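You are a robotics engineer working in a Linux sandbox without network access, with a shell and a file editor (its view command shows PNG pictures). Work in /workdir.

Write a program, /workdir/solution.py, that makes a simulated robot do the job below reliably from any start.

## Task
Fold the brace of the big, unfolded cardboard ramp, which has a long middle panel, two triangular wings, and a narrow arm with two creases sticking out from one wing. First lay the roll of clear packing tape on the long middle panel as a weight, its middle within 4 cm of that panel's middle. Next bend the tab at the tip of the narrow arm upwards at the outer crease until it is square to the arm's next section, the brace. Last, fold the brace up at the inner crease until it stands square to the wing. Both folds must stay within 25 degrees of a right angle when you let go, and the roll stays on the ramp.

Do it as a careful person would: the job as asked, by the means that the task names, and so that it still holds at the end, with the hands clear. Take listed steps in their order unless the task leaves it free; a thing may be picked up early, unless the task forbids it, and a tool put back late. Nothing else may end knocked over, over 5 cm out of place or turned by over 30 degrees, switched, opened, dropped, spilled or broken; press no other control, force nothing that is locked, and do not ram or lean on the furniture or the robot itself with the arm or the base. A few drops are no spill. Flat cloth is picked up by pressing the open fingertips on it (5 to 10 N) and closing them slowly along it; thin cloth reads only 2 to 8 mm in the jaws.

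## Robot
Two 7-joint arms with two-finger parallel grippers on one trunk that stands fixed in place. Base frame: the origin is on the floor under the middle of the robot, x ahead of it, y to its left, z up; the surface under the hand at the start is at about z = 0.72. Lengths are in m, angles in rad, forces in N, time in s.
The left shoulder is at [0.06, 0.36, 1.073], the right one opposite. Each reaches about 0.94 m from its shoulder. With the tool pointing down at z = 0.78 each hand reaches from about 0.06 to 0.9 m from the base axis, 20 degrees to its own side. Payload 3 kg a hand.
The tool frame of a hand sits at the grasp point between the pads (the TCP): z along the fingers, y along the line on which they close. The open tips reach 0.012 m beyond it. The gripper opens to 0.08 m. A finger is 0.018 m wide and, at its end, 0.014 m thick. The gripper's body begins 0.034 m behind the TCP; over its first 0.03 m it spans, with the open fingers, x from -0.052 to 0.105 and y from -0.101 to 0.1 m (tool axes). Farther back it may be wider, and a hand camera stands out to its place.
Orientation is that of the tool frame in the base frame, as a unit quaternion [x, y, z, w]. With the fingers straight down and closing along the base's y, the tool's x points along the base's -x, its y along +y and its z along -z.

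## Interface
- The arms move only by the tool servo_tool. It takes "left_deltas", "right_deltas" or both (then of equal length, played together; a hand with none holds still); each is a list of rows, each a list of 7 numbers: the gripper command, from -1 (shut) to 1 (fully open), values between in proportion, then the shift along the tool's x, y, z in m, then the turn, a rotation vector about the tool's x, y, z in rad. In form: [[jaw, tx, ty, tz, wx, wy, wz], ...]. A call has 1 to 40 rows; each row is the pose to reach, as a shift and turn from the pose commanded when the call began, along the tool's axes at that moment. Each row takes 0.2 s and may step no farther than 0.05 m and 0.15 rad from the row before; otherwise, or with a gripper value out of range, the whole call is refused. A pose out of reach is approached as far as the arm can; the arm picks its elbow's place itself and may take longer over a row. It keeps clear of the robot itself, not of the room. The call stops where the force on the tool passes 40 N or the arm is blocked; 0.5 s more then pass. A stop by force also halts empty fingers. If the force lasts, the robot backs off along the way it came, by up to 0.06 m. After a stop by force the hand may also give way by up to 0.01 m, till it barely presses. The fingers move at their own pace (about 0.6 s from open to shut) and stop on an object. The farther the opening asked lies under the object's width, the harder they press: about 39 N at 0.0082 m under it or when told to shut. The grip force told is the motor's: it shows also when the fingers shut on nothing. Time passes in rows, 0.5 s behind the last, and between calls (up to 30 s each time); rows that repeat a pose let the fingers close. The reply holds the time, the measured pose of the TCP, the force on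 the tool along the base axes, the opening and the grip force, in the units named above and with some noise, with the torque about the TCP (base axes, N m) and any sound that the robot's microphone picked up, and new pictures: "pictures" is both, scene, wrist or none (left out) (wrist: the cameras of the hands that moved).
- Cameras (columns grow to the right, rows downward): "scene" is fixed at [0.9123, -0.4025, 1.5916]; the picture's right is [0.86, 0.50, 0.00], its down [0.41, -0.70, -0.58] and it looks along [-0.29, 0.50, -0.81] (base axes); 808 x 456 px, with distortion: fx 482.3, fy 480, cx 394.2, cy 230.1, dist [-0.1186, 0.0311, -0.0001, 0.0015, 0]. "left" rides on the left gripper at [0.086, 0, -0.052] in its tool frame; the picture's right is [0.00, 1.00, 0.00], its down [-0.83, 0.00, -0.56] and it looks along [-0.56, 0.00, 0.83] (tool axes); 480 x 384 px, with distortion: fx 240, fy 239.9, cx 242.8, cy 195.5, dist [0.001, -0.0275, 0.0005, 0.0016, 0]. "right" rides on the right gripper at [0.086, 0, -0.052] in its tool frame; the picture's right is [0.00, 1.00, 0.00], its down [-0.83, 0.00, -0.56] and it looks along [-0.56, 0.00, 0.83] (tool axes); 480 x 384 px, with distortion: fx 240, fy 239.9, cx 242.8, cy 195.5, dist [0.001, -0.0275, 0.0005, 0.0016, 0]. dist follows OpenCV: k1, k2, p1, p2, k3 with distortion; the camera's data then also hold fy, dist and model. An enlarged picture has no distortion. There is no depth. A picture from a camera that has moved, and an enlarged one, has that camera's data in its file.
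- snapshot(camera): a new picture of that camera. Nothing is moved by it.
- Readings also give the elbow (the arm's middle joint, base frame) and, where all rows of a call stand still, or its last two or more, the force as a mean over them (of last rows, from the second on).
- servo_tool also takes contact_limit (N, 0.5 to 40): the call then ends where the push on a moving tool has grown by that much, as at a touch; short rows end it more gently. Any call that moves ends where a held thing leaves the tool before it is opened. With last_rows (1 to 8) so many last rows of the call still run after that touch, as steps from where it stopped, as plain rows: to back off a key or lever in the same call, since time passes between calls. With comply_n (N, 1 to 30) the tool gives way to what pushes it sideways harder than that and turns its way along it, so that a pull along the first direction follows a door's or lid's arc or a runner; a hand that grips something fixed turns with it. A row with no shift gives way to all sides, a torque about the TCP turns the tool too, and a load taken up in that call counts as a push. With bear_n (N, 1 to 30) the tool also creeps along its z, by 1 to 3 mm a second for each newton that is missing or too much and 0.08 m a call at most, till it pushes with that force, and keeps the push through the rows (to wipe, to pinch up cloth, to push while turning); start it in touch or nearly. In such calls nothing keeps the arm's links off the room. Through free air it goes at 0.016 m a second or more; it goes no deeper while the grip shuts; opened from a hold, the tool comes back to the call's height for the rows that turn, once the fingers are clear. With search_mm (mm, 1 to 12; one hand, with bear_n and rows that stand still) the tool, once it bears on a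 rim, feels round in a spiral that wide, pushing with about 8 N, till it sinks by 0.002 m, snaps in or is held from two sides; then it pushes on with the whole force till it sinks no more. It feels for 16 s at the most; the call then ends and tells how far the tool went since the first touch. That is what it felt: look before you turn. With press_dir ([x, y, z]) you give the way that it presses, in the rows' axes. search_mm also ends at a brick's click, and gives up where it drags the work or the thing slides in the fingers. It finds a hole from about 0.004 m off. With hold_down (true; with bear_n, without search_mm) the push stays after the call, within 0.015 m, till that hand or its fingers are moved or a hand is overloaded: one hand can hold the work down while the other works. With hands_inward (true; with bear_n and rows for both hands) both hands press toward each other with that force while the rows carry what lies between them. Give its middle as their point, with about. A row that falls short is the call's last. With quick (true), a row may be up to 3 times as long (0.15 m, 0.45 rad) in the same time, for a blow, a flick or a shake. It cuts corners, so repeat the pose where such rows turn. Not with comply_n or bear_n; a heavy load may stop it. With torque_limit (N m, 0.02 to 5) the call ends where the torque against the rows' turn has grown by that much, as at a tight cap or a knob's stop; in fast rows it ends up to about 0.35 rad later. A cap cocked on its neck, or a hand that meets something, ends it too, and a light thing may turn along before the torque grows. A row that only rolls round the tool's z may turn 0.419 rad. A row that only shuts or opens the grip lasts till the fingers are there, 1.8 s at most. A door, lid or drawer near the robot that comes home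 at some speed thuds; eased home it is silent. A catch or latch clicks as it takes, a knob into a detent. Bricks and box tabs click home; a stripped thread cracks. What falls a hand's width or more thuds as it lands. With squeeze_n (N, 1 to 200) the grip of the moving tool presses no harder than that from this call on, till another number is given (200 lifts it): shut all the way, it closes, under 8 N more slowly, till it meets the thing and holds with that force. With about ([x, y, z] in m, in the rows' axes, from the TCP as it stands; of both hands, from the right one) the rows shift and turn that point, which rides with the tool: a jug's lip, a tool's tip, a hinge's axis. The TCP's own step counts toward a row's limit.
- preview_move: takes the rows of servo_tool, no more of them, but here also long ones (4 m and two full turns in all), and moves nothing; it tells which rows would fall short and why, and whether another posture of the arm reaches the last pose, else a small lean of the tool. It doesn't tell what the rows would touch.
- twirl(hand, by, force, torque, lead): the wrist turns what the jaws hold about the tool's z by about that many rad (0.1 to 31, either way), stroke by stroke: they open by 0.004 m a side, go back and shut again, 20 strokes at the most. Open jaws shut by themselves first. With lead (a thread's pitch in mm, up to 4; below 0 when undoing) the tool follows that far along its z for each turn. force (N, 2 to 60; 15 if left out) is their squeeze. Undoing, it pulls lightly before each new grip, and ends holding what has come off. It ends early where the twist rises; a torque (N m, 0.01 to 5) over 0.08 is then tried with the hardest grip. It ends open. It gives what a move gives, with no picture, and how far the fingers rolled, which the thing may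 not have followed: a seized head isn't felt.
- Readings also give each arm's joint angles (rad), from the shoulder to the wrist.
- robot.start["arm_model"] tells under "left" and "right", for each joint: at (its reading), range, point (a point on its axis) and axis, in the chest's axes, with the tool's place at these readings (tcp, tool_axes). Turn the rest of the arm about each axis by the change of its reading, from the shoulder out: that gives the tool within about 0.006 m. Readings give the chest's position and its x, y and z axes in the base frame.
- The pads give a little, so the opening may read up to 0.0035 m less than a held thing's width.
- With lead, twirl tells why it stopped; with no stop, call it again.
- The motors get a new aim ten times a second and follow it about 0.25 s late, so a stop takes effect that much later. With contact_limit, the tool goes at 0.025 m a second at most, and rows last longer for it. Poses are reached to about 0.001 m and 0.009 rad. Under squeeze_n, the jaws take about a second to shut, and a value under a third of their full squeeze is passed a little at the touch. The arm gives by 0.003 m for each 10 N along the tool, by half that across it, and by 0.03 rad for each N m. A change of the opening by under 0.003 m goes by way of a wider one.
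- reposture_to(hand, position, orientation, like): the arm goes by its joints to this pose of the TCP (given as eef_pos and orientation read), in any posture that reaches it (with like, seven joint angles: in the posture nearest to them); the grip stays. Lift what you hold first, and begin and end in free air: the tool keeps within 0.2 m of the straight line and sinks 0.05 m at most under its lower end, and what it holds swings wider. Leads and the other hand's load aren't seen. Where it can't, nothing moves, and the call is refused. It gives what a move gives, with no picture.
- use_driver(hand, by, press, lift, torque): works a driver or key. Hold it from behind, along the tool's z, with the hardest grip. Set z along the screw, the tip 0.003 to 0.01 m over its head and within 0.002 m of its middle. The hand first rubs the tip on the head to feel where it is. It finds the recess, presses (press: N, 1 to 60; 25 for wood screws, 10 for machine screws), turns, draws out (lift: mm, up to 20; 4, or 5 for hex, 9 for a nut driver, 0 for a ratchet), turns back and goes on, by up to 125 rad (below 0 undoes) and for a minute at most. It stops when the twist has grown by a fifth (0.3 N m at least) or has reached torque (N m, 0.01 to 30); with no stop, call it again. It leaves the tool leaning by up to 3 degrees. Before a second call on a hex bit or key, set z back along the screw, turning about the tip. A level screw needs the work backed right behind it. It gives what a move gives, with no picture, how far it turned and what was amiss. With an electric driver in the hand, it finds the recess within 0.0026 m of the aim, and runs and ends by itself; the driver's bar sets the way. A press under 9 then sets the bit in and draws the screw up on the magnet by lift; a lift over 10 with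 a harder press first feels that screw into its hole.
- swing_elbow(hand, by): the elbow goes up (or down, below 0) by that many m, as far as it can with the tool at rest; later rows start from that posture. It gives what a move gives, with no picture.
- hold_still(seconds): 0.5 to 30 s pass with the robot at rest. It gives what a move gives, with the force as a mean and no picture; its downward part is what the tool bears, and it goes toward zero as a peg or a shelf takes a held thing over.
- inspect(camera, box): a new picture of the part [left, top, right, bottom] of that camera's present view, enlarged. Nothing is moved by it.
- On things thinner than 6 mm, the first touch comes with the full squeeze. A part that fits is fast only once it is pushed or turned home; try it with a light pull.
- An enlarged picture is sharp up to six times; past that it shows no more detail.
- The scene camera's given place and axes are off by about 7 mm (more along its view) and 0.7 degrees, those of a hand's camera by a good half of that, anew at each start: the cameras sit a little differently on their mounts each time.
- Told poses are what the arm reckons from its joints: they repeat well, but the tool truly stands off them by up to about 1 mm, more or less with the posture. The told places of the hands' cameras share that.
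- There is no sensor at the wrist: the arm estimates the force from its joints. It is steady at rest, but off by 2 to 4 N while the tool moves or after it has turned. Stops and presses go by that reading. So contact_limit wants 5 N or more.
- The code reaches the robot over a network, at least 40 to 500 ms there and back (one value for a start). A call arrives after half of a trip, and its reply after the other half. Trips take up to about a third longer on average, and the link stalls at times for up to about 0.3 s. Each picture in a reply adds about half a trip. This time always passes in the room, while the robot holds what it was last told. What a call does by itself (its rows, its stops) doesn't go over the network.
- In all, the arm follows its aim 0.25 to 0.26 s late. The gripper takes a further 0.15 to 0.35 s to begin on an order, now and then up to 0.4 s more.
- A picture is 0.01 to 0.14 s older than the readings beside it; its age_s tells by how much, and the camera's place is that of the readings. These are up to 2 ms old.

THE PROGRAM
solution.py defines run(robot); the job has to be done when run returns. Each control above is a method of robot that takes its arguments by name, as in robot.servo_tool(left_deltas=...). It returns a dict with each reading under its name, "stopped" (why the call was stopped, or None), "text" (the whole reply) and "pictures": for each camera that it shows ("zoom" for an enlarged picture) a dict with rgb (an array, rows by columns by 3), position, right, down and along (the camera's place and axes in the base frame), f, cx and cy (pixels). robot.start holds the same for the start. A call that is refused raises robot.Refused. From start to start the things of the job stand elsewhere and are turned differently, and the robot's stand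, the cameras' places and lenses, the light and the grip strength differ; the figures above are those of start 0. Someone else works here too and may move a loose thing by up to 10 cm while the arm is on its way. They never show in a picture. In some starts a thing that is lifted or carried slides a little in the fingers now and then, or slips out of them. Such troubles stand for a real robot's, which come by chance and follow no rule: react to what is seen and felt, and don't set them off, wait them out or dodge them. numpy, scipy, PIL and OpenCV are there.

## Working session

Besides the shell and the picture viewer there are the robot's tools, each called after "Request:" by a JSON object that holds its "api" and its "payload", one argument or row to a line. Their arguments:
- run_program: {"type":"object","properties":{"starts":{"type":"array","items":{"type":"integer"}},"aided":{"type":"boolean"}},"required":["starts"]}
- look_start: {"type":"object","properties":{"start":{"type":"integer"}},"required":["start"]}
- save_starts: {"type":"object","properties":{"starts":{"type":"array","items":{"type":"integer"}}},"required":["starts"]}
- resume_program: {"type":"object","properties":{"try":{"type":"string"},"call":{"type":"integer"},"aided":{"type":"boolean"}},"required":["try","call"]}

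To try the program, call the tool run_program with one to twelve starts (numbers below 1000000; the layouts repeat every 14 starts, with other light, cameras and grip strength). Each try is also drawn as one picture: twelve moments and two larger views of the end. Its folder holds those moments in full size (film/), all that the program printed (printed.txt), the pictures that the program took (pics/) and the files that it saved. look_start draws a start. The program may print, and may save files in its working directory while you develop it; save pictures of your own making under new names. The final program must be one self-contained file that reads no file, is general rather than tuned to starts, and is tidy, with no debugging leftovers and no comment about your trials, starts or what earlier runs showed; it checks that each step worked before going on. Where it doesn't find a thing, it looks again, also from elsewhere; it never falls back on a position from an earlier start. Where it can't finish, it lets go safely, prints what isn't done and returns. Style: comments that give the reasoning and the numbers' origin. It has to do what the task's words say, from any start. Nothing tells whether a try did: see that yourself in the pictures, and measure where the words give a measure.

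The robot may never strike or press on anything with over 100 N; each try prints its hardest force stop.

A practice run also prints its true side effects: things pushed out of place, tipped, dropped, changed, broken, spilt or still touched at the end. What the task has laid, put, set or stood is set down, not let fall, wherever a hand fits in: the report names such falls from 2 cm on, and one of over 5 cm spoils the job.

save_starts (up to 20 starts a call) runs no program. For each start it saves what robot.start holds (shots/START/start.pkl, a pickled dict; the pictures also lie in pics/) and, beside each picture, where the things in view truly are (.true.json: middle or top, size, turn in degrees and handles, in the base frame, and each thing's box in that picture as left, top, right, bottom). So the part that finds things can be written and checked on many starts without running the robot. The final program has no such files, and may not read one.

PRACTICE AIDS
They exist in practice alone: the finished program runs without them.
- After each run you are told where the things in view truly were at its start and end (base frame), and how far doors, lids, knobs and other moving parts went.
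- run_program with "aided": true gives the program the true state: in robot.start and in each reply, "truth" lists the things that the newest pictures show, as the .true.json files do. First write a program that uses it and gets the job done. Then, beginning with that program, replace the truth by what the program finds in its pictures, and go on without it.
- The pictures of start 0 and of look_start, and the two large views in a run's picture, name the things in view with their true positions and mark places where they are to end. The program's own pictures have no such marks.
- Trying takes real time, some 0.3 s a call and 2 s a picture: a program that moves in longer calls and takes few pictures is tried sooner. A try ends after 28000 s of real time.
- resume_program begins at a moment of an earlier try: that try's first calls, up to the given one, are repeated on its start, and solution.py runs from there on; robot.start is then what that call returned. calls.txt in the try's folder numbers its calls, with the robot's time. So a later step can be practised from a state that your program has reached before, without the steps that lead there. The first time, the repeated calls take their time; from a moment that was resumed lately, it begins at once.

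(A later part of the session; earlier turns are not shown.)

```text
Roll 35.9 cm from the panel's middle, tab at 23, brace at 17 degrees.
The roll slipped out of the fingers.
Roll 21.4 cm from the panel's middle, tab at 23, brace at 17 degrees.
The fingers did not get round the roll's wall; trying another place on it.
Roll 21.2 cm from the panel's middle, tab at 23, brace at 17 degrees.
The roll is not where it was; looking again.
Roll 21.2 cm from the panel's middle, tab at 23, brace at 17 degrees.
Roll 0.2 cm from the panel's middle, tab at 23, brace at 17 degrees.
Roll 0.5 cm from the panel's middle, tab at 90, brace at 18 degrees.
Roll 0.2 cm from the panel's middle, tab at 86, brace at 86 degrees.
Done.

start 203: the program ran to its end; ended at 192 s after 83 calls; force stops 0; side effects: none; picture: runs/014_start203/film.png
truly, at the start (base frame, m): packing tape roll middle [0.766, -0.173, 0.744], turned -55.0 degrees; cardboard ramp middle [0.705, 0.162, 0.736], turned -83.0 degrees; brace tab middle [0.583, -0.158, 0.8], turned to 24.0 degrees (shut 0.0, open 90.0); ramp brace middle [0.572, -0.072, 0.75], turned to 16.8 degrees (shut 0.0, open 90.0); tape machine cover middle [0.463, -0.455, 0.799], turned to -0.0 degrees (shut 0.0, open 105.0); tape machine lever middle [0.518, -0.545, 0.833], turned to -0.0 degrees (shut 0.0, open 65.0); tape machine middle [0.508, -0.455, 0.76], turned -90.0 degrees; pencil middle [0.53, -0.315, 0.724], turned 7.0 degrees; braced ramp side middle [0.636, 0.062, 0.734], turned to 0.0 degrees (shut 0.0, open 90.0); cutting board middle [0.58, 0.102, 0.726], turned -87.0 degrees; golf ball middle [0.699, -0.392, 0.745], turned -90.0 degrees; plain ramp side middle [0.654, 0.239, 0.733], turned to -0.0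 degrees (shut 0.0, open 90.0); cardboard strip middle [0.675, -0.335, 0.722], turned 3.0 degrees; golf ball middle [0.712, -0.438, 0.745], turned -90.0 degrees; tub lid middle [0.705, -0.415, 0.729], turned -90.0 degrees; glue gun switch middle [0.512, -0.678, 0.83], slid to 0.0 (shut 0.0, open 0.007)
truly, at the end (base frame, m): packing tape roll middle [0.701, 0.161, 0.762], turned -31.0 degrees; cardboard ramp middle [0.701, 0.161, 0.736], turned -83.0 degrees; brace tab middle [0.559, 0.017, 0.841], turned to 88.7 degrees (shut 0.0, open 90.0); ramp brace middle [0.565, -0.033, 0.786], turned to 84.7 degrees (shut 0.0, open 90.0); tape machine cover middle [0.463, -0.455, 0.799], turned to -0.0 degrees (shut 0.0, open 105.0); tape machine lever middle [0.518, -0.545, 0.833], turned to -0.0 degrees (shut 0.0, open 65.0); loose tape end middle [0.673, 0.226, 0.762], turned to -0.8 degrees (shut -12.0, open 100.0); tape machine middle [0.508, -0.455, 0.76], turned -90.0 degrees; plain ramp side middle [0.65, 0.238, 0.733], turned to 0.0 degrees (shut 0.0, open 90.0); glue gun switch middle [0.512, -0.678, 0.83], slid to 0.0 (shut 0.0, open 0.007); cutting board middle [0.579, 0.102, 0.726], turned -87.0 degrees; braced ramp side middle [0.633, 0.06, 0.734], turned to -0.0 degrees (shut 0.0, open 90.0); steel ruler middle [0.556, 0.308, 0.721], turned -179.0 degrees; pencil middle [0.53, -0.315, 0.724], turned 7.0 degrees; hot glue gun middle [0.528, -0.65, 0.774], turned 60.0 degrees; glue gun trigger middle [0.522, -0.66, 0.763], turned to -0.0 degrees (shut 0.0, open 20.0)
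truly, parts that move: brace tab turns from 0 (shut) to 90 (open) degrees: 24 at the start, 23.9 to 91.8 on the way, 88.7 at the end; ramp brace turns from 0 (shut) to 90 (open) degrees: 16.8 at the start, 15.6 to 84.7 on the way, 84.7 at the end; tape machine cover turns from 0 (shut) to 105 (open) degrees: -0 at the start, -0 to -0 on the way, -0 at the end; tape machine lever turns from 0 (shut) to 65 (open) degrees: -0 at the start, -0 to -0 on the way, -0 at the end; braced ramp side turns from 0 (shut) to 90 (open) degrees: 0 at the start, 0 to 0.1 on the way, -0 at the end; plain ramp side turns from 0 (shut) to 90 (open) degrees: -0 at the start, -0 to -0 on the way, 0 at the end; glue gun switch slides from 0 (shut) to 7 (open) mm: 0 at the start, 0 to 0 on the way, 0 at the end; glue gun trigger turns from 0 (shut) to 20 (open) degrees: -0 at the start, -0 to -0 on the way, -0 at the end
Roll 34.1 cm from the panel's middle, tab at 24, brace at 17 degrees.
The roll is not where it was; looking again.
Roll 33.9 cm from the panel's middle, tab at 23, brace at 17 degrees.
Roll 0.1 cm from the panel's middle, tab at 23, brace at 17 degrees.
Roll 0.2 cm from the panel's middle, tab at 90, brace at 18 degrees.
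Roll 0.3 cm from the panel's middle, tab at 87, brace at 84 degrees.
Done.

start 204: the program ran to its end; ended at 192 s after 90 calls; force stops 0; side effects: none; picture: runs/014_start204/film.png
truly, at the start (base frame, m): packing tape roll middle [0.896, -0.202, 0.744], turned 6.0 degrees; cardboard ramp middle [0.755, 0.162, 0.736], turned -83.0 degrees; brace tab middle [0.633, -0.158, 0.8], turned to 24.0 degrees (shut 0.0, open 90.0); ramp brace middle [0.622, -0.072, 0.75], turned to 16.8 degrees (shut 0.0, open 90.0); tape machine cover middle [0.513, -0.455, 0.799], turned to -0.0 degrees (shut 0.0, open 105.0); pencil middle [0.58, -0.315, 0.724], turned 7.0 degrees; tape machine middle [0.558, -0.455, 0.76], turned -90.0 degrees; tape machine lever middle [0.568, -0.545, 0.833], turned to -0.0 degrees (shut 0.0, open 65.0); cardboard strip middle [0.725, -0.335, 0.722], turned 3.0 degrees; cutting board middle [0.63, 0.101, 0.726], turned -88.0 degrees; golf ball middle [0.749, -0.392, 0.745], turned -90.0 degrees; braced ramp side middle [0.686, 0.061, 0.734], turned to 0.0 degrees (shut 0.0, open 90.0); golf ball middle [0.762, -0.438, 0.745], turned -90.0 degrees; tub lid middle [0.755, -0.415, 0.729], turned -90.0 degrees; plain ramp side middle [0.704, 0.239, 0.733], turned to -0.0 degrees (shut 0.0, open 90.0); loose tape end middle [0.834, -0.168, 0.744], turned to 0.0 degrees (shut -12.0, open 100.0)
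truly, at the end (base frame, m): packing tape roll middle [0.762, 0.155, 0.762], turned 36.0 degrees; cardboard ramp middle [0.759, 0.158, 0.736], turned -84.0 degrees; brace tab middle [0.614, 0.016, 0.84], turned to 89.7 degrees (shut 0.0, open 90.0); ramp brace middle [0.619, -0.034, 0.786], turned to 84.3 degrees (shut 0.0, open 90.0); tape machine cover middle [0.513, -0.455, 0.799], turned to -0.0 degrees (shut 0.0, open 105.0); tape machine lever middle [0.568, -0.545, 0.833], turned to -0.0 degrees (shut 0.0, open 65.0); loose tape end middle [0.691, 0.154, 0.762], turned to -0.0 degrees (shut -12.0, open 100.0); tape machine middle [0.558, -0.455, 0.76], turned -90.0 degrees; plain ramp side middle [0.71, 0.236, 0.733], turned to 0.0 degrees (shut 0.0, open 90.0); braced ramp side middle [0.689, 0.059, 0.734], turned to 0.0 degrees (shut 0.0, open 90.0); cutting board middle [0.63, 0.101, 0.726], turned -88.0 degrees; glue gun switch middle [0.561, -0.678, 0.83], slid to 0.0 (shut 0.0, open 0.007); steel ruler middle [0.606, 0.308, 0.721], turned -180.0 degrees; pencil middle [0.58, -0.315, 0.724], turned 7.0 degrees; hot glue gun middle [0.578, -0.65, 0.774], turned 60.0 degrees; glue stick in the gun middle [0.533, -0.727, 0.825], slid to 0.0 (shut 0.0, open 0.055)
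truly, parts that move: brace tab turns from 0 (shut) to 90 (open) degrees: 24 at the start, 23.9 to 92.2 on the way, 89.7 at the end; ramp brace turns from 0 (shut) to 90 (open) degrees: 16.8 at the start, 14.9 to 84.3 on the way, 84.3 at the end; tape machine cover turns from 0 (shut) to 105 (open) degrees: -0 at the start, -0 to -0 on the way, -0 at the end; tape machine lever turns from 0 (shut) to 65 (open) degrees: -0 at the start, -0 to -0 on the way, -0 at the end; braced ramp side turns from 0 (shut) to 90 (open) degrees: 0 at the start, 0 to 0.1 on the way, 0 at the end; plain ramp side turns from 0 (shut) to 90 (open) degrees: -0 at the start, -0 to -0 on the way, 0 at the end; loose tape end turns from -12 (shut) to 100 (open) degrees: 0 at the start, 0 to 0.1 on the way, -0 at the end; glue stick in the gun slides from 0 (shut) to 55 (open) mm: 0 at the start, 0 to 0 on the way, 0 at the end
Roll 39.1 cm from the panel's middle, tab at 24, brace at 17 degrees.
Roll 9.8 cm from the panel's middle, tab at 24, brace at 17 degrees.
Roll 0.5 cm from the panel's middle, tab at 23, brace at 17 degrees.
Roll 0.5 cm from the panel's middle, tab at 90, brace at 17 degrees.
Roll 0.5 cm from the panel's middle, tab at 87, brace at 84 degrees.
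Done.

start 205: the program ran to its end; ended at 226 s after 104 calls; force stops 0; side effects: none; picture: runs/014_start205/film.png
truly, at the start (base frame, m): packing tape roll middle [0.719, -0.185, 0.744], turned 78.0 degrees; cardboard ramp middle [0.655, 0.212, 0.736], turned -83.0 degrees; brace tab middle [0.533, -0.108, 0.8], turned to 24.0 degrees (shut 0.0, open 90.0); ramp brace middle [0.522, -0.022, 0.75], turned to 16.8 degrees (shut 0.0, open 90.0); golf ball middle [0.649, -0.342, 0.745], turned -90.0 degrees; loose tape end middle [0.666, -0.233, 0.744], turned to 0.0 degrees (shut -12.0, open 100.0); golf ball middle [0.662, -0.388, 0.745], turned -90.0 degrees; cardboard strip middle [0.625, -0.285, 0.722], turned 3.0 degrees; tub lid middle [0.655, -0.365, 0.729], turned -90.0 degrees; braced ramp side middle [0.586, 0.111, 0.734], turned to 0.0 degrees (shut 0.0, open 90.0); cutting board middle [0.53, 0.151, 0.726], turned -88.0 degrees; tape machine lever middle [0.468, -0.495, 0.833], turned to -0.0 degrees (shut 0.0, open 65.0); tape machine cover middle [0.413, -0.405, 0.799], turned to -0.0 degrees (shut 0.0, open 105.0); plain ramp side middle [0.604, 0.289, 0.733], turned to -0.0 degrees (shut 0.0, open 90.0); tape machine middle [0.458, -0.405, 0.76], turned -90.0 degrees; pencil middle [0.48, -0.265, 0.724], turned 7.0 degrees
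truly, at the end (base frame, m): packing tape roll middle [0.657, 0.211, 0.762], turned 111.0 degrees; cardboard ramp middle [0.656, 0.211, 0.736], turned -84.0 degrees; brace tab middle [0.511, 0.07, 0.84], turned to 88.5 degrees (shut 0.0, open 90.0); ramp brace middle [0.517, 0.019, 0.786], turned to 85.6 degrees (shut 0.0, open 90.0); tape machine lever middle [0.468, -0.495, 0.833], turned to -0.0 degrees (shut 0.0, open 65.0); tape machine cover middle [0.413, -0.405, 0.799], turned to -0.0 degrees (shut 0.0, open 105.0); glue gun switch middle [0.461, -0.628, 0.83], slid to 0.0 (shut 0.0, open 0.007); tape machine middle [0.458, -0.405, 0.76], turned -90.0 degrees; loose tape end middle [0.64, 0.141, 0.762], turned to 0.5 degrees (shut -12.0, open 100.0); plain ramp side middle [0.607, 0.289, 0.733], turned to 0.0 degrees (shut 0.0, open 90.0); hot glue gun middle [0.478, -0.6, 0.774], turned 60.0 degrees; glue stick in the gun middle [0.433, -0.677, 0.825], slid to 0.0 (shut 0.0, open 0.055); glue gun trigger middle [0.472, -0.61, 0.763], turned to -0.0 degrees (shut 0.0, open 20.0); cutting board middle [0.53, 0.151, 0.726], turned -88.0 degrees; braced ramp side middle [0.587, 0.111, 0.734], turned to 0.0 degrees (shut 0.0, open 90.0); steel ruler middle [0.506, 0.358, 0.721], turned -180.0 degrees
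truly, parts that move: brace tab turns from 0 (shut) to 90 (open) degrees: 24 at the start, 21.8 to 91.8 on the way, 88.5 at the end; ramp brace turns from 0 (shut) to 90 (open) degrees: 16.8 at the start, 15.4 to 85.8 on the way, 85.6 at the end; loose tape end turns from -12 (shut) to 100 (open) degrees: 0 at the start, -0.7 to 0.6 on the way, 0.5 at the end; braced ramp side turns from 0 (shut) to 90 (open) degrees: 0 at the start, 0 to 0 on the way, 0 at the end; tape machine lever turns from 0 (shut) to 65 (open) degrees: -0 at the start, -0 to -0 on the way, -0 at the end; tape machine cover turns from 0 (shut) to 105 (open) degrees: -0 at the start, -0 to -0 on the way, -0 at the end; plain ramp side turns from 0 (shut) to 90 (open) degrees: -0 at the start, -0 to -0 on the way, 0 at the end; glue stick in the gun slides from 0 (shut) to 55 (open) mm: 0 at the start, 0 to 0 on the way, 0 at the end
Roll 40.2 cm from the panel's middle, tab at 24, brace at 17 degrees.
Roll 9.8 cm from the panel's middle, tab at 24, brace at 17 degrees.
The fingers did not get round the roll's wall; trying another place on it.
Roll 10.0 cm from the panel's middle, tab at 23, brace at 17 degrees.
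Roll 0.1 cm from the panel's middle, tab at 23, brace at 17 degrees.
Roll 0.4 cm from the panel's middle, tab at 91, brace at 17 degrees.
Roll 0.2 cm from the panel's middle, tab at 86, brace at 85 degrees.
Done.

start 206: the program ran to its end; ended at 174 s after 71 calls; force stops 0; side effects: none; picture: runs/014_start206/film.png
truly, at the start (base frame, m): packing tape roll middle [0.75, -0.154, 0.744], turned 103.0 degrees; cardboard ramp middle [0.655, 0.162, 0.736], turned -83.0 degrees; brace tab middle [0.533, -0.158, 0.8], turned to 24.0 degrees (shut 0.0, open 90.0); ramp brace middle [0.522, -0.072, 0.75], turned to 16.8 degrees (shut 0.0, open 90.0); tape machine cover middle [0.413, -0.455, 0.799], turned to -0.0 degrees (shut 0.0, open 105.0); pencil middle [0.48, -0.315, 0.724], turned 7.0 degrees; tape machine lever middle [0.468, -0.545, 0.833], turned to -0.0 degrees (shut 0.0, open 65.0); golf ball middle [0.649, -0.392, 0.745], turned -90.0 degrees; cardboard strip middle [0.625, -0.335, 0.722], turned 3.0 degrees; tape machine middle [0.458, -0.455, 0.76], turned -90.0 degrees; part-used tape roll middle [0.411, -0.455, 0.764], turned -60.0 degrees; golf ball middle [0.662, -0.438, 0.745], turned -90.0 degrees; tub lid middle [0.655, -0.415, 0.729], turned -90.0 degrees; loose tape end middle [0.723, -0.22, 0.744], turned to 0.0 degrees (shut -12.0, open 100.0); cutting board middle [0.53, 0.101, 0.726], turned -88.0 degrees; plain ramp side middle [0.604, 0.239, 0.733], turned to -0.0 degrees (shut 0.0, open 90.0)
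truly, at the end (base frame, m): packing tape roll middle [0.656, 0.164, 0.762], turned 126.0 degrees; cardboard ramp middle [0.655, 0.163, 0.736], turned -84.0 degrees; brace tab middle [0.51, 0.022, 0.84], turned to 88.6 degrees (shut 0.0, open 90.0); ramp brace middle [0.516, -0.029, 0.786], turned to 85.4 degrees (shut 0.0, open 90.0); tape machine lever middle [0.468, -0.545, 0.833], turned to -0.0 degrees (shut 0.0, open 65.0); tape machine cover middle [0.413, -0.455, 0.799], turned to -0.0 degrees (shut 0.0, open 105.0); part-used tape roll middle [0.411, -0.455, 0.764], turned -60.0 degrees; tape machine middle [0.458, -0.455, 0.76], turned -90.0 degrees; loose tape end middle [0.66, 0.09, 0.762], turned to 8.0 degrees (shut -12.0, open 100.0); plain ramp side middle [0.605, 0.241, 0.733], turned to 0.0 degrees (shut 0.0, open 90.0); glue gun switch middle [0.461, -0.678, 0.83], slid to 0.0 (shut 0.0, open 0.007); cutting board middle [0.53, 0.101, 0.726], turned -88.0 degrees; braced ramp side middle [0.585, 0.063, 0.734], turned to 0.0 degrees (shut 0.0, open 90.0); pencil middle [0.48, -0.315, 0.724], turned 7.0 degrees; hot glue gun middle [0.478, -0.65, 0.774], turned 60.0 degrees; steel ruler middle [0.506, 0.308, 0.721], turned -180.0 degrees
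truly, parts that move: brace tab turns from 0 (shut) to 90 (open) degrees: 24 at the start, 23.6 to 90.9 on the way, 88.6 at the end; ramp brace turns from 0 (shut) to 90 (open) degrees: 16.8 at the start, 15.9 to 85.4 on the way, 85.4 at the end; tape machine cover turns from 0 (shut) to 105 (open) degrees: -0 at the start, -0 to -0 on the way, -0 at the end; tape machine lever turns from 0 (shut) to 65 (open) degrees: -0 at the start, -0 to -0 on the way, -0 at the end; loose tape end turns from -12 (shut) to 100 (open) degrees: 0 at the start, -0.1 to 8 on the way, 8 at the end; plain ramp side turns from 0 (shut) to 90 (open) degrees: -0 at the start, -0 to -0 on the way, 0 at the end; glue gun switch slides from 0 (shut) to 7 (open) mm: 0 at the start, 0 to 0 on the way, 0 at the end; glue gun trigger turns from 0 (shut) to 20 (open) degrees: -0 at the start, -0 to -0 on the way, -0 at the end
Roll 33.1 cm from the panel's middle, tab at 24, brace at 17 degrees.
Roll 0.3 cm from the panel's middle, tab at 24, brace at 17 degrees.
Roll 0.5 cm from the panel's middle, tab at 89, brace at 17 degrees.
Roll 0.3 cm from the panel's middle, tab at 87, brace at 85 degrees.
Done.

start 207: the program ran to its end; ended at 181 s after 90 calls; force stops 0; side effects: none; picture: runs/014_start207/film.png
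truly, at the start (base frame, m): packing tape roll middle [0.823, -0.133, 0.744], turned 2.0 degrees; cardboard ramp middle [0.705, 0.212, 0.736], turned -83.0 degrees; brace tab middle [0.583, -0.108, 0.8], turned to 24.0 degrees (shut 0.0, open 90.0); ramp brace middle [0.572, -0.022, 0.75], turned to 16.8 degrees (shut 0.0, open 90.0); tape machine cover middle [0.463, -0.405, 0.799], turned to -0.0 degrees (shut 0.0, open 105.0); plain ramp side middle [0.654, 0.289, 0.733], turned to -0.0 degrees (shut 0.0, open 90.0); pencil middle [0.53, -0.265, 0.724], turned 7.0 degrees; part-used tape roll middle [0.461, -0.405, 0.764], turned -60.0 degrees; steel ruler middle [0.556, 0.358, 0.721], turned -179.0 degrees; cutting board middle [0.58, 0.152, 0.726], turned -87.0 degrees; tape machine middle [0.508, -0.405, 0.76], turned -90.0 degrees; tape machine lever middle [0.518, -0.495, 0.833], turned to -0.0 degrees (shut 0.0, open 65.0); braced ramp side middle [0.636, 0.112, 0.734], turned to 0.0 degrees (shut 0.0, open 90.0); cardboard strip middle [0.675, -0.285, 0.722], turned 3.0 degrees; golf ball middle [0.699, -0.342, 0.745], turned -90.0 degrees; golf ball middle [0.712, -0.388, 0.745], turned -90.0 degrees
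truly, at the end (base frame, m): packing tape roll middle [0.713, 0.207, 0.762], turned 30.0 degrees; cardboard ramp middle [0.71, 0.21, 0.736], turned -84.0 degrees; brace tab middle [0.564, 0.069, 0.84], turned to 89.4 degrees (shut 0.0, open 90.0); ramp brace middle [0.569, 0.018, 0.786], turned to 84.6 degrees (shut 0.0, open 90.0); tape machine lever middle [0.518, -0.495, 0.833], turned to -0.0 degrees (shut 0.0, open 65.0); tape machine cover middle [0.463, -0.405, 0.799], turned to -0.0 degrees (shut 0.0, open 105.0); loose tape end middle [0.642, 0.213, 0.762], turned to -0.1 degrees (shut -12.0, open 100.0); part-used tape roll middle [0.461, -0.405, 0.764], turned -60.0 degrees; glue gun switch middle [0.512, -0.628, 0.83], slid to 0.0 (shut 0.0, open 0.007); tape machine middle [0.508, -0.405, 0.76], turned -90.0 degrees; plain ramp side middle [0.661, 0.288, 0.733], turned to 0.0 degrees (shut 0.0, open 90.0); hot glue gun middle [0.528, -0.6, 0.774], turned 60.0 degrees; glue stick in the gun middle [0.483, -0.677, 0.825], slid to 0.0 (shut 0.0, open 0.055); braced ramp side middle [0.639, 0.11, 0.734], turned to 0.0 degrees (shut 0.0, open 90.0); cutting board middle [0.58, 0.151, 0.726], turned -88.0 degrees; glue gun trigger middle [0.522, -0.61, 0.763], turned to -0.0 degrees (shut 0.0, open 20.0)
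truly, parts that move: brace tab turns from 0 (shut) to 90 (open) degrees: 24 at the start, 23.3 to 91.2 on the way, 89.4 at the end; ramp brace turns from 0 (shut) to 90 (open) degrees: 16.8 at the start, 16.5 to 84.6 on the way, 84.6 at the end; tape machine cover turns from 0 (shut) to 105 (open) degrees: -0 at the start, -0 to -0 on the way, -0 at the end; plain ramp side turns from 0 (shut) to 90 (open) degrees: -0 at the start, -0 to -0 on the way, 0 at the end; tape machine lever turns from 0 (shut) to 65 (open) degrees: -0 at the start, -0 to -0 on the way, -0 at the end; braced ramp side turns from 0 (shut) to 90 (open) degrees: 0 at the start, 0 to 0 on the way, 0 at the end; glue gun switch slides from 0 (shut) to 7 (open) mm: 0 at the start, 0 to 0 on the way, 0 at the end; glue stick in the gun slides from 0 (shut) to 55 (open) mm: 0 at the start, 0 to 0 on the way, 0 at the end
Roll 36.4 cm from the panel's middle, tab at 23, brace at 18 degrees.
Roll 10.1 cm from the panel's middle, tab at 23, brace at 18 degrees.
Roll 0.6 cm from the panel's middle, tab at 23, brace at 18 degrees.
Roll 0.3 cm from the panel's middle, tab at 90, brace at 18 degrees.
Roll 0.5 cm from the panel's middle, tab at 87, brace at 85 degrees.
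Done.

start 208: the program ran to its end; ended at 272 s after 119 calls; force stops 0; side effects: none; picture: runs/014_start208/film.png
truly, at the start (base frame, m): packing tape roll middle [0.845, -0.174, 0.744], turned 76.0 degrees; cardboard ramp middle [0.755, 0.212, 0.736], turned -83.0 degrees; brace tab middle [0.633, -0.108, 0.8], turned to 24.0 degrees (shut 0.0, open 90.0); ramp brace middle [0.622, -0.022, 0.75], turned to 16.8 degrees (shut 0.0, open 90.0); tape machine cover middle [0.513, -0.405, 0.799], turned to -0.0 degrees (shut 0.0, open 105.0); tape machine lever middle [0.568, -0.495, 0.833], turned to -0.0 degrees (shut 0.0, open 65.0); part-used tape roll middle [0.511, -0.405, 0.764], turned -60.0 degrees; tape machine middle [0.558, -0.405, 0.76], turned -90.0 degrees; pencil middle [0.58, -0.265, 0.724], turned 7.0 degrees; cutting board middle [0.63, 0.152, 0.726], turned -87.0 degrees; golf ball middle [0.749, -0.342, 0.745], turned -90.0 degrees; glue gun switch middle [0.562, -0.628, 0.83], slid to 0.0 (shut 0.0, open 0.007); cardboard strip middle [0.725, -0.285, 0.722], turned 3.0 degrees; golf ball middle [0.762, -0.388, 0.745], turned -90.0 degrees; braced ramp side middle [0.686, 0.112, 0.734], turned to 0.0 degrees (shut 0.0, open 90.0); tub lid middle [0.755, -0.365, 0.729], turned -90.0 degrees
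truly, at the end (base frame, m): packing tape roll middle [0.756, 0.214, 0.762], turned 98.0 degrees; cardboard ramp middle [0.755, 0.211, 0.736], turned -83.0 degrees; brace tab middle [0.611, 0.068, 0.84], turned to 90.1 degrees (shut 0.0, open 90.0); ramp brace middle [0.617, 0.018, 0.786], turned to 84.3 degrees (shut 0.0, open 90.0); tape machine lever middle [0.568, -0.495, 0.833], turned to -0.0 degrees (shut 0.0, open 65.0); tape machine cover middle [0.513, -0.405, 0.799], turned to -0.0 degrees (shut 0.0, open 105.0); part-used tape roll middle [0.511, -0.405, 0.764], turned -60.0 degrees; loose tape end middle [0.722, 0.157, 0.762], turned to -12.0 degrees (shut -12.0, open 100.0); glue gun switch middle [0.562, -0.628, 0.83], slid to 0.0 (shut 0.0, open 0.007); tape machine middle [0.558, -0.405, 0.76], turned -90.0 degrees; plain ramp side middle [0.705, 0.289, 0.733], turned to 0.0 degrees (shut 0.0, open 90.0); cutting board middle [0.63, 0.152, 0.726], turned -88.0 degrees; braced ramp side middle [0.686, 0.111, 0.734], turned to 0.0 degrees (shut 0.0, open 90.0); glue stick in the gun middle [0.533, -0.677, 0.825], slid to 0.0 (shut 0.0, open 0.055); hot glue gun middle [0.578, -0.6, 0.774], turned 60.0 degrees; steel ruler middle [0.606, 0.358, 0.721], turned -179.0 degrees
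truly, parts that move: brace tab turns from 0 (shut) to 90 (open) degrees: 24 at the start, 23.8 to 91.9 on the way, 90.1 at the end; ramp brace turns from 0 (shut) to 90 (open) degrees: 16.8 at the start, 15.2 to 84.3 on the way, 84.3 at the end; tape machine cover turns from 0 (shut) to 105 (open) degrees: -0 at the start, -0 to -0 on the way, -0 at the end; tape machine lever turns from 0 (shut) to 65 (open) degrees: -0 at the start, -0 to -0 on the way, -0 at the end; glue gun switch slides from 0 (shut) to 7 (open) mm: 0 at the start, 0 to 0 on the way, 0 at the end; braced ramp side turns from 0 (shut) to 90 (open) degrees: 0 at the start, 0 to 0 on the way, 0 at the end; glue stick in the gun slides from 0 (shut) to 55 (open) mm: 0 at the start, 0 to 0 on the way, 0 at the end; glue gun trigger turns from 0 (shut) to 20 (open) degrees: -0 at the start, -0 to -0 on the way, -0 at the end
Roll 39.7 cm from the panel's middle, tab at 24, brace at 17 degrees.
The roll is not where it was; looking again.
Roll 31.4 cm from the panel's middle, tab at 23, brace at 17 degrees.
Roll 9.7 cm from the panel's middle, tab at 24, brace at 17 degrees.
The roll slipped out of the fingers.
Roll 9.9 cm from the panel's middle, tab at 23, brace at 17 degrees.
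Roll 0.3 cm from the panel's middle, tab at 23, brace at 17 degrees.
Roll 1.0 cm from the panel's middle, tab at 91, brace at 17 degrees.
Roll 0.4 cm from the panel's middle, tab at 88, brace at 84 degrees.
Done.

start 209: the program ran to its end; ended at 172 s after 70 calls; force stops 0; side effects: none; picture: runs/014_start209/film.png
truly, at the start (base frame, m): packing tape roll middle [0.726, -0.234, 0.744], turned 114.0 degrees; cardboard ramp middle [0.655, 0.162, 0.736], turned -83.0 degrees; brace tab middle [0.533, -0.158, 0.8], turned to 24.0 degrees (shut 0.0, open 90.0); ramp brace middle [0.522, -0.072, 0.75], turned to 16.8 degrees (shut 0.0, open 90.0); tape machine lever middle [0.468, -0.545, 0.833], turned to -0.0 degrees (shut 0.0, open 65.0); plain ramp side middle [0.604, 0.239, 0.733], turned to -0.0 degrees (shut 0.0, open 90.0); tape machine cover middle [0.413, -0.455, 0.799], turned to -0.0 degrees (shut 0.0, open 105.0); tape machine middle [0.458, -0.455, 0.76], turned -90.0 degrees; braced ramp side middle [0.586, 0.061, 0.734], turned to 0.0 degrees (shut 0.0, open 90.0); cutting board middle [0.53, 0.101, 0.726], turned -88.0 degrees; steel ruler middle [0.506, 0.308, 0.721], turned -180.0 degrees; golf ball middle [0.649, -0.392, 0.745], turned -90.0 degrees; golf ball middle [0.662, -0.438, 0.745], turned -90.0 degrees; pencil middle [0.48, -0.315, 0.724], turned 7.0 degrees; tub lid middle [0.655, -0.415, 0.729], turned -90.0 degrees; glue gun switch middle [0.461, -0.678, 0.83], slid to 0.0 (shut 0.0, open 0.007)
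truly, at the end (base frame, m): packing tape roll middle [0.662, 0.162, 0.762], turned 144.0 degrees; cardboard ramp middle [0.661, 0.161, 0.736], turned -84.0 degrees; brace tab middle [0.515, 0.02, 0.841], turned to 88.7 degrees (shut 0.0, open 90.0); ramp brace middle [0.52, -0.03, 0.786], turned to 84.7 degrees (shut 0.0, open 90.0); tape machine lever middle [0.468, -0.545, 0.833], turned to -0.0 degrees (shut 0.0, open 65.0); tape machine cover middle [0.413, -0.455, 0.799], turned to -0.0 degrees (shut 0.0, open 105.0); tape machine middle [0.458, -0.455, 0.76], turned -90.0 degrees; loose tape end middle [0.686, 0.095, 0.762], turned to -0.2 degrees (shut -12.0, open 100.0); plain ramp side middle [0.612, 0.239, 0.733], turned to 0.0 degrees (shut 0.0, open 90.0); glue gun switch middle [0.461, -0.678, 0.83], slid to 0.0 (shut 0.0, open 0.007); braced ramp side middle [0.59, 0.062, 0.734], turned to 0.0 degrees (shut 0.0, open 90.0); cutting board middle [0.53, 0.101, 0.726], turned -88.0 degrees; pencil middle [0.48, -0.315, 0.724], turned 7.0 degrees; hot glue gun middle [0.478, -0.65, 0.774], turned 60.0 degrees; steel ruler middle [0.506, 0.308, 0.721], turned -180.0 degrees; glue gun trigger middle [0.472, -0.66, 0.763], turned to -0.0 degrees (shut 0.0, open 20.0)
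truly, parts that move: brace tab turns from 0 (shut) to 90 (open) degrees: 24 at the start, 22.7 to 92.2 on the way, 88.7 at the end; ramp brace turns from 0 (shut) to 90 (open) degrees: 16.8 at the start, 16.3 to 84.7 on the way, 84.7 at the end; tape machine lever turns from 0 (shut) to 65 (open) degrees: -0 at the start, -0 to -0 on the way, -0 at the end; plain ramp side turns from 0 (shut) to 90 (open) degrees: -0 at the start, -0 to -0 on the way, 0 at the end; tape machine cover turns from 0 (shut) to 105 (open) degrees: -0 at the start, -0 to -0 on the way, -0 at the end; braced ramp side turns from 0 (shut) to 90 (open) degrees: 0 at the start, 0 to 0 on the way, 0 at the end; glue gun switch slides from 0 (shut) to 7 (open) mm: 0 at the start, 0 to 0 on the way, 0 at the end; glue stick in the gun slides from 0 (shut) to 55 (open) mm: 0 at the start, 0 to 0 on the way, 0 at the end
Roll 40.2 cm from the panel's middle, tab at 23, brace at 18 degrees.
Roll 0.2 cm from the panel's middle, tab at 22, brace at 18 degrees.
Roll 0.4 cm from the panel's middle, tab at 90, brace at 18 degrees.
Roll 0.4 cm from the panel's middle, tab at 86, brace at 85 degrees.
Done.

start 210: the program ran to its end; ended at 274 s after 117 calls; force stops 0; side effects: none; picture: runs/014_start210/film.png
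truly, at the start (base frame, m): packing tape roll middle [0.817, -0.09, 0.744], turned -96.0 degrees; cardboard ramp middle [0.755, 0.212, 0.736], turned -83.0 degrees; brace tab middle [0.633, -0.108, 0.8], turned to 24.0 degrees (shut 0.0, open 90.0); ramp brace middle [0.622, -0.022, 0.75], turned to 16.8 degrees (shut 0.0, open 90.0); cutting board middle [0.63, 0.151, 0.726], turned -88.0 degrees; steel ruler middle [0.606, 0.358, 0.721], turned -180.0 degrees; tape machine cover middle [0.513, -0.405, 0.799], turned to -0.0 degrees (shut 0.0, open 105.0); plain ramp side middle [0.704, 0.289, 0.733], turned to -0.0 degrees (shut 0.0, open 90.0); braced ramp side middle [0.686, 0.111, 0.734], turned to 0.0 degrees (shut 0.0, open 90.0); pencil middle [0.58, -0.265, 0.724], turned 7.0 degrees; part-used tape roll middle [0.511, -0.405, 0.764], turned -60.0 degrees; tape machine middle [0.558, -0.405, 0.76], turned -90.0 degrees; tape machine lever middle [0.568, -0.495, 0.833], turned to -0.0 degrees (shut 0.0, open 65.0)
truly, at the end (base frame, m): packing tape roll middle [0.753, 0.211, 0.762], turned -67.0 degrees; cardboard ramp middle [0.752, 0.211, 0.736], turned -83.0 degrees; brace tab middle [0.609, 0.071, 0.841], turned to 86.7 degrees (shut 0.0, open 90.0); ramp brace middle [0.615, 0.019, 0.786], turned to 86.9 degrees (shut 0.0, open 90.0); tape machine lever middle [0.568, -0.495, 0.833], turned to -0.0 degrees (shut 0.0, open 65.0); tape machine cover middle [0.513, -0.405, 0.799], turned to -0.0 degrees (shut 0.0, open 105.0); part-used tape roll middle [0.511, -0.405, 0.764], turned -60.0 degrees; loose tape end middle [0.769, 0.281, 0.762], turned to -0.7 degrees (shut -12.0, open 100.0); glue gun switch middle [0.561, -0.628, 0.83], slid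 to 0.0 (shut 0.0, open 0.007); tape machine middle [0.558, -0.405, 0.76], turned -90.0 degrees; plain ramp side middle [0.702, 0.289, 0.733], turned to 0.0 degrees (shut 0.0, open 90.0); cutting board middle [0.63, 0.151, 0.726], turned -88.0 degrees; braced ramp side middle [0.684, 0.111, 0.734], turned to 0.0 degrees (shut 0.0, open 90.0); glue stick in the gun middle [0.533, -0.677, 0.825], slid to 0.0 (shut 0.0, open 0.055); hot glue gun middle [0.578, -0.6, 0.774], turned 60.0 degrees; glue gun trigger middle [0.572, -0.61, 0.763], turned to -0.0 degrees (shut 0.0, open 20.0)
truly, parts that move: brace tab turns from 0 (shut) to 90 (open) degrees: 24 at the start, 22.3 to 90.1 on the way, 86.7 at the end; ramp brace turns from 0 (shut) to 90 (open) degrees: 16.8 at the start, 16.4 to 86.9 on the way, 86.9 at the end; tape machine cover turns from 0 (shut) to 105 (open) degrees: -0 at the start, -0 to -0 on the way, -0 at the end; plain ramp side turns from 0 (shut) to 90 (open) degrees: -0 at the start, -0 to -0 on the way, 0 at the end; braced ramp side turns from 0 (shut) to 90 (open) degrees: 0 at the start, 0 to 0.1 on the way, 0 at the end; tape machine lever turns from 0 (shut) to 65 (open) degrees: -0 at the start, -0 to -0 on the way, -0 at the end; glue gun switch slides from 0 (shut) to 7 (open) mm: 0 at the start, 0 to 0 on the way, 0 at the end; glue gun trigger turns from 0 (shut) to 20 (open) degrees: -0 at the start, -0 to -0 on the way, -0 at the end
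Roll 30.8 cm from the panel's middle, tab at 24, brace at 17 degrees.
The roll is not where it was; looking again.
Roll 35.4 cm from the panel's middle, tab at 24, brace at 17 degrees.
Roll 13.3 cm from the panel's middle, tab at 24, brace at 17 degrees.
The fingers did not get round the roll's wall; trying another place on it.
Roll 13.5 cm from the panel's middle, tab at 23, brace at 17 degrees.
Roll 0.0 cm from the panel's middle, tab at 23, brace at 17 degrees.
Roll 0.5 cm from the panel's middle, tab at 89, brace at 18 degrees.
Roll 0.1 cm from the panel's middle, tab at 84, brace at 87 degrees.
Done.

start 211: the program ran to its end; ended at 213 s after 101 calls; force stops 0; side effects: none; picture: runs/014_start211/film.png
truly, at the start (base frame, m): packing tape roll middle [0.68, -0.05, 0.744], turned -98.0 degrees; cardboard ramp middle [0.655, 0.262, 0.736], turned -83.0 degrees; brace tab middle [0.533, -0.058, 0.8], turned to 24.0 degrees (shut 0.0, open 90.0); ramp brace middle [0.522, 0.028, 0.75], turned to 16.8 degrees (shut 0.0, open 90.0); cutting board middle [0.53, 0.201, 0.726], turned -88.0 degrees; golf ball middle [0.649, -0.292, 0.745], turned -90.0 degrees; golf ball middle [0.662, -0.338, 0.745], turned -90.0 degrees; plain ramp side middle [0.604, 0.339, 0.733], turned to -0.0 degrees (shut 0.0, open 90.0); steel ruler middle [0.506, 0.408, 0.721], turned -180.0 degrees; braced ramp side middle [0.586, 0.161, 0.734], turned to 0.0 degrees (shut 0.0, open 90.0); tape machine lever middle [0.468, -0.445, 0.833], turned to -0.0 degrees (shut 0.0, open 65.0); cardboard strip middle [0.625, -0.235, 0.722], turned 3.0 degrees; tub lid middle [0.655, -0.315, 0.729], turned -90.0 degrees; tape machine cover middle [0.413, -0.355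, 0.799], turned to -0.0 degrees (shut 0.0, open 105.0); small trial ramp middle [0.846, -0.337, 0.774], turned -90.0 degrees; tape machine middle [0.458, -0.355, 0.76], turned -90.0 degrees
truly, at the end (base frame, m): packing tape roll middle [0.662, 0.266, 0.762], turned -77.0 degrees; cardboard ramp middle [0.661, 0.265, 0.736], turned -84.0 degrees; brace tab middle [0.515, 0.124, 0.841], turned to 88.7 degrees (shut 0.0, open 90.0); ramp brace middle [0.52, 0.074, 0.786], turned to 84.7 degrees (shut 0.0, open 90.0); tape machine lever middle [0.468, -0.445, 0.833], turned to -0.0 degrees (shut 0.0, open 65.0); glue gun switch middle [0.462, -0.578, 0.83], slid to 0.0 (shut 0.0, open 0.007); tape machine cover middle [0.413, -0.355, 0.799], turned to -0.0 degrees (shut 0.0, open 105.0); glue stick in the gun middle [0.433, -0.627, 0.825], slid to 0.0 (shut 0.0, open 0.055); hot glue gun middle [0.478, -0.55, 0.774], turned 60.0 degrees; tape machine middle [0.458, -0.355, 0.76], turned -90.0 degrees; loose tape end middle [0.689, 0.332, 0.762], turned to -0.0 degrees (shut -12.0, open 100.0); glue gun trigger middle [0.472, -0.56, 0.763], turned to -0.0 degrees (shut 0.0, open 20.0); plain ramp side middle [0.613, 0.343, 0.733], turned to 0.0 degrees (shut 0.0, open 90.0); braced ramp side middle [0.591, 0.166, 0.734], turned to 0.0 degrees (shut 0.0, open 90.0); cutting board middle [0.53, 0.201, 0.726], turned -88.0 degrees; steel ruler middle [0.506, 0.408, 0.721], turned -180.0 degrees
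truly, parts that move: brace tab turns from 0 (shut) to 90 (open) degrees: 24 at the start, 21.4 to 91 on the way, 88.7 at the end; ramp brace turns from 0 (shut) to 90 (open) degrees: 16.8 at the start, 16.8 to 84.8 on the way, 84.7 at the end; plain ramp side turns from 0 (shut) to 90 (open) degrees: -0 at the start, -0 to -0 on the way, 0 at the end; braced ramp side turns from 0 (shut) to 90 (open) degrees: 0 at the start, 0 to 0 on the way, 0 at the end; tape machine lever turns from 0 (shut) to 65 (open) degrees: -0 at the start, -0 to -0 on the way, -0 at the end; tape machine cover turns from 0 (shut) to 105 (open) degrees: -0 at the start, -0 to -0 on the way, -0 at the end; glue stick in the gun slides from 0 (shut) to 55 (open) mm: 0 at the start, 0 to 0 on the way, 0 at the end; glue gun trigger turns from 0 (shut) to 20 (open) degrees: -0 at the start, -0 to -0 on the way, -0 at the end
Roll 31.2 cm from the panel's middle, tab at 21, brace at 19 degrees.
Roll 0.0 cm from the panel's middle, tab at 23, brace at 18 degrees.
The fingers did not get hold of the tab; looking again.
Roll 0.6 cm from the panel's middle, tab at 23, brace at 18 degrees.
Roll 0.9 cm from the panel's middle, tab at 89, brace at 18 degrees.
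Roll 0.2 cm from the panel's middle, tab at 87, brace at 85 degrees.
Done.
```

View /workdir/runs/014_start202/film.png

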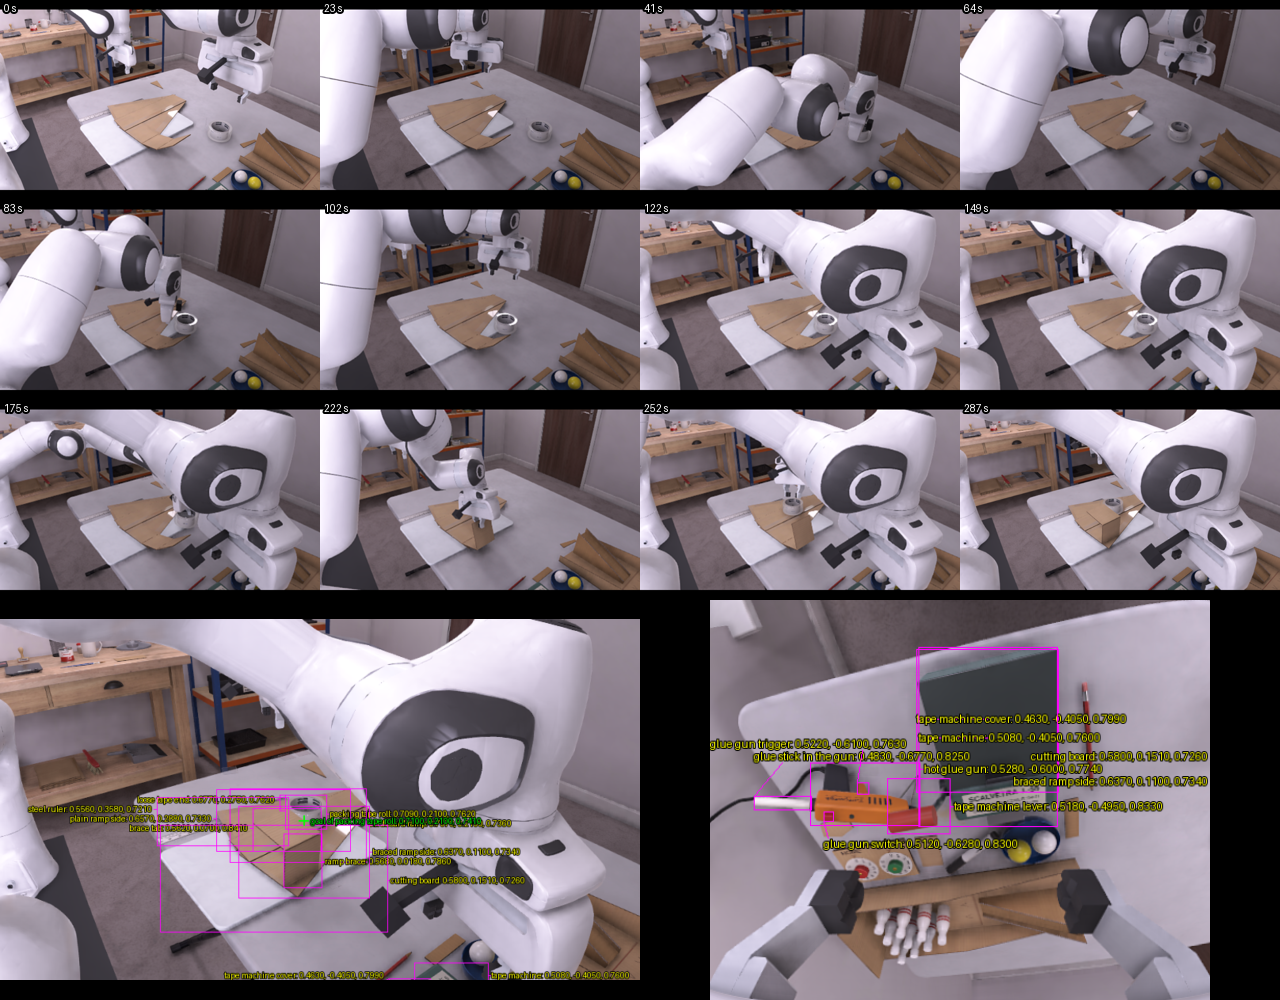

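```bash
cd /workdir; ls runs/014_start211 runs/014_start211/pics | head -80; cat runs/014_start211/calls.txt | cut -c1-200 | sed -n 25,70p
```

```text
runs/014_start211:
calls.txt
film
film.png
pics
printed.txt
solution.py

runs/014_start211/pics:
000_left.json
000_left.png
000_right.json
000_right.png
000_scene.json
000_scene.png
003_left.json
003_left.png
006_left.json
006_left.png
010_right.json
010_right.png
013_right.json
013_right.png
017_left.json
017_left.png
019_left.json
019_left.png
023_right.json
023_right.png
025_right.json
025_right.png
026_scene.json
026_scene.png
028_right.json
028_right.png
031_right.json
031_right.png
032_scene.json
032_scene.png
035_right.json
035_right.png
040_left.json
040_left.png
054_left.json
054_left.png
057_left.json
057_left.png
058_scene.json
058_scene.png
061_left.json
061_left.png
066_right.json
066_right.png
073_right.json
073_right.png
076_right.json
076_right.png
077_scene.json
077_scene.png
079_right.json
079_right.png
083_right.json
083_right.png
085_right.json
085_right.png
096_right.json
096_right.png
099_right.json
099_right.png
100_scene.json
100_scene.png
102_right.json
102_right.png
107_left.json
107_left.png
109_left.json
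109_left.png
120_left.json
120_left.png
122_left.json
25 46.9 s snapshot
26 47.5 s snapshot
27 53.5 s reposture_to
28 53.7 s snapshot
29 57.9 s reposture_to
30 61.9 s reposture_to
31 64.2 s servo_tool
32 64.4 s snapshot
33 68.0 s servo_tool
34 70.0 s servo_tool
35 71.7 s servo_tool
36 75.6 s servo_tool
37 78.8 s servo_tool
38 80.7 s servo_tool
39 83.3 s servo_tool
40 87.6 s reposture_to
41 89.5 s servo_tool
42 89.6 s snapshot
43 94.8 s reposture_to
44 95.0 s snapshot
45 95.6 s snapshot
46 101.2 s reposture_to
47 101.4 s snapshot
48 103.7 s reposture_to
49 106.4 s reposture_to
50 108.7 s servo_tool
51 108.9 s snapshot
52 111.2 s servo_tool
53 112.7 s servo_tool
54 115.3 s servo_tool
55 117.0 s reposture_to
56 118.9 s servo_tool
57 119.1 s snapshot
58 124.3 s reposture_to
59 124.4 s snapshot
60 125.1 s snapshot
61 130.8 s reposture_to
62 131.0 s snapshot
63 134.0 s reposture_to
64 136.3 s servo_tool
65 136.4 s snapshot
66 137.8 s servo_tool
67 138.0 s snapshot
68 141.0 s servo_tool
69 143.1 s servo_tool
70 148.7 s servo_tool
```

```bash
cd /workdir; python3 -c "
from PIL import Image
import glob
n=['010_right','013_right','066_right','083_right','003_left','006_left']
ims=[Image.open(f'runs/014_start211/pics/{k}.png') for k in n]
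W=Image.new('RGB',(480*3,384*2))
for i,m in enumerate(ims): W.paste(m,(480*(i%3),384*(i//3)))
W.save('dev/o.png')
"; cat runs/014_start211/calls.txt | sed -n 1,26p; cat dev/mk.sh; cat dev/p5_dev.py | head -70
```

```text
1 2.2 s reposture_to
2 3.6 s reposture_to
3 3.8 s snapshot
4 9.0 s reposture_to
5 9.1 s snapshot
6 14.6 s reposture_to
7 17.2 s reposture_to
8 17.4 s snapshot
9 22.6 s reposture_to
10 22.7 s snapshot
11 28.2 s reposture_to
12 30.1 s reposture_to
13 30.3 s snapshot
14 32.2 s reposture_to
15 32.4 s snapshot
16 35.0 s reposture_to
17 37.0 s reposture_to
18 37.1 s snapshot
19 39.2 s reposture_to
20 39.4 s snapshot
21 39.7 s snapshot
22 41.4 s reposture_to
23 41.5 s snapshot
24 46.7 s reposture_to
25 46.9 s snapshot
26 47.5 s snapshot
cd /workdir/dev; cat p1_head.py p2_vis.py p3_move.py p4_job.py p5_dev.py > vis.py; cp vis.py ../solution.py


DEBUG={}
import pickle
np.set_printoptions(precision=4,suppress=True,linewidth=200,legacy='1.25')
class Spy:
    def __init__(s,robot):
        s.robot=robot;s.start=robot.start;s.Refused=robot.Refused;s.T={};s.now={};s.log=[];s.n=0;s.note('start',{},robot.start)
    def note(s,name,kw,r):
        tr=r.get('truth')
        if tr:
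            if isinstance(tr,dict): tr=tr.get('things',tr)
            for t in tr: s.T[t['name']]=t
        s.now={**getattr(s,'now',{}),**{k:v for k,v in r.items() if k not in('pictures','truth')}}
        if r.get('pictures'): s.log.append((r['pictures'],dict(s.T),s.now))
        h=kw.get('hand') or ('left' if 'left_deltas' in kw else 'right' if 'right_deltas' in kw else None)
        if h: print(f"      #{s.n} {name[:5]} {h} t{r['clock']:.0f}",r[h+'_eef_pos'],np.round(r[h+'_joint angles'],1),'w',r[h+'_width'],'F',r[h+'_ft_force'],r['stopped'] or '')
        elif tr and 'cardboard ramp' in s.T:
            T=s.T;print(f"      #{s.n} pic{len(s.log)-1} TRUTH",T['cardboard ramp']['centre'],T['cardboard ramp']['yaw']+90,'br',T['ramp brace']['now'],'tab',T['brace tab']['now'],'wing',T.get('braced ramp side',{}).get('now'),'roll',T['packing tape roll']['centre'],T['packing tape roll']['tilt'],'tail',T.get('loose tape end',{}).get('now'))
        s.n+=1
        return r
    def probe(s,hand):
        if not s.T: return
        s.snapshot(camera=hand.name);t=s.T['packing tape roll'];p,R=hand.pose
        print('   PROBE',(np.array(t['centre'])-p)@R*1e3,'tilt',t['tilt'],'bottom',t['foot_top_z'][0],'w',hand.width)
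    def __getattr__(s,name):
        f=getattr(s.robot,name)
        return lambda **kw:s.note(name,kw,f(**kw))
real_run=run
def run(robot):
    import sys,builtins
    f=open('trace.txt','w');bp=builtins.print
    def pr(*a):
        bp(*a,file=f,flush=True)
        if not str(a[0]).startswith('   '): bp(*a)
    globals()['print']=pr
    spy=Spy(robot)
    try: real_run(spy)
    finally: pickle.dump(spy.log,open('log.pkl','wb'))
```

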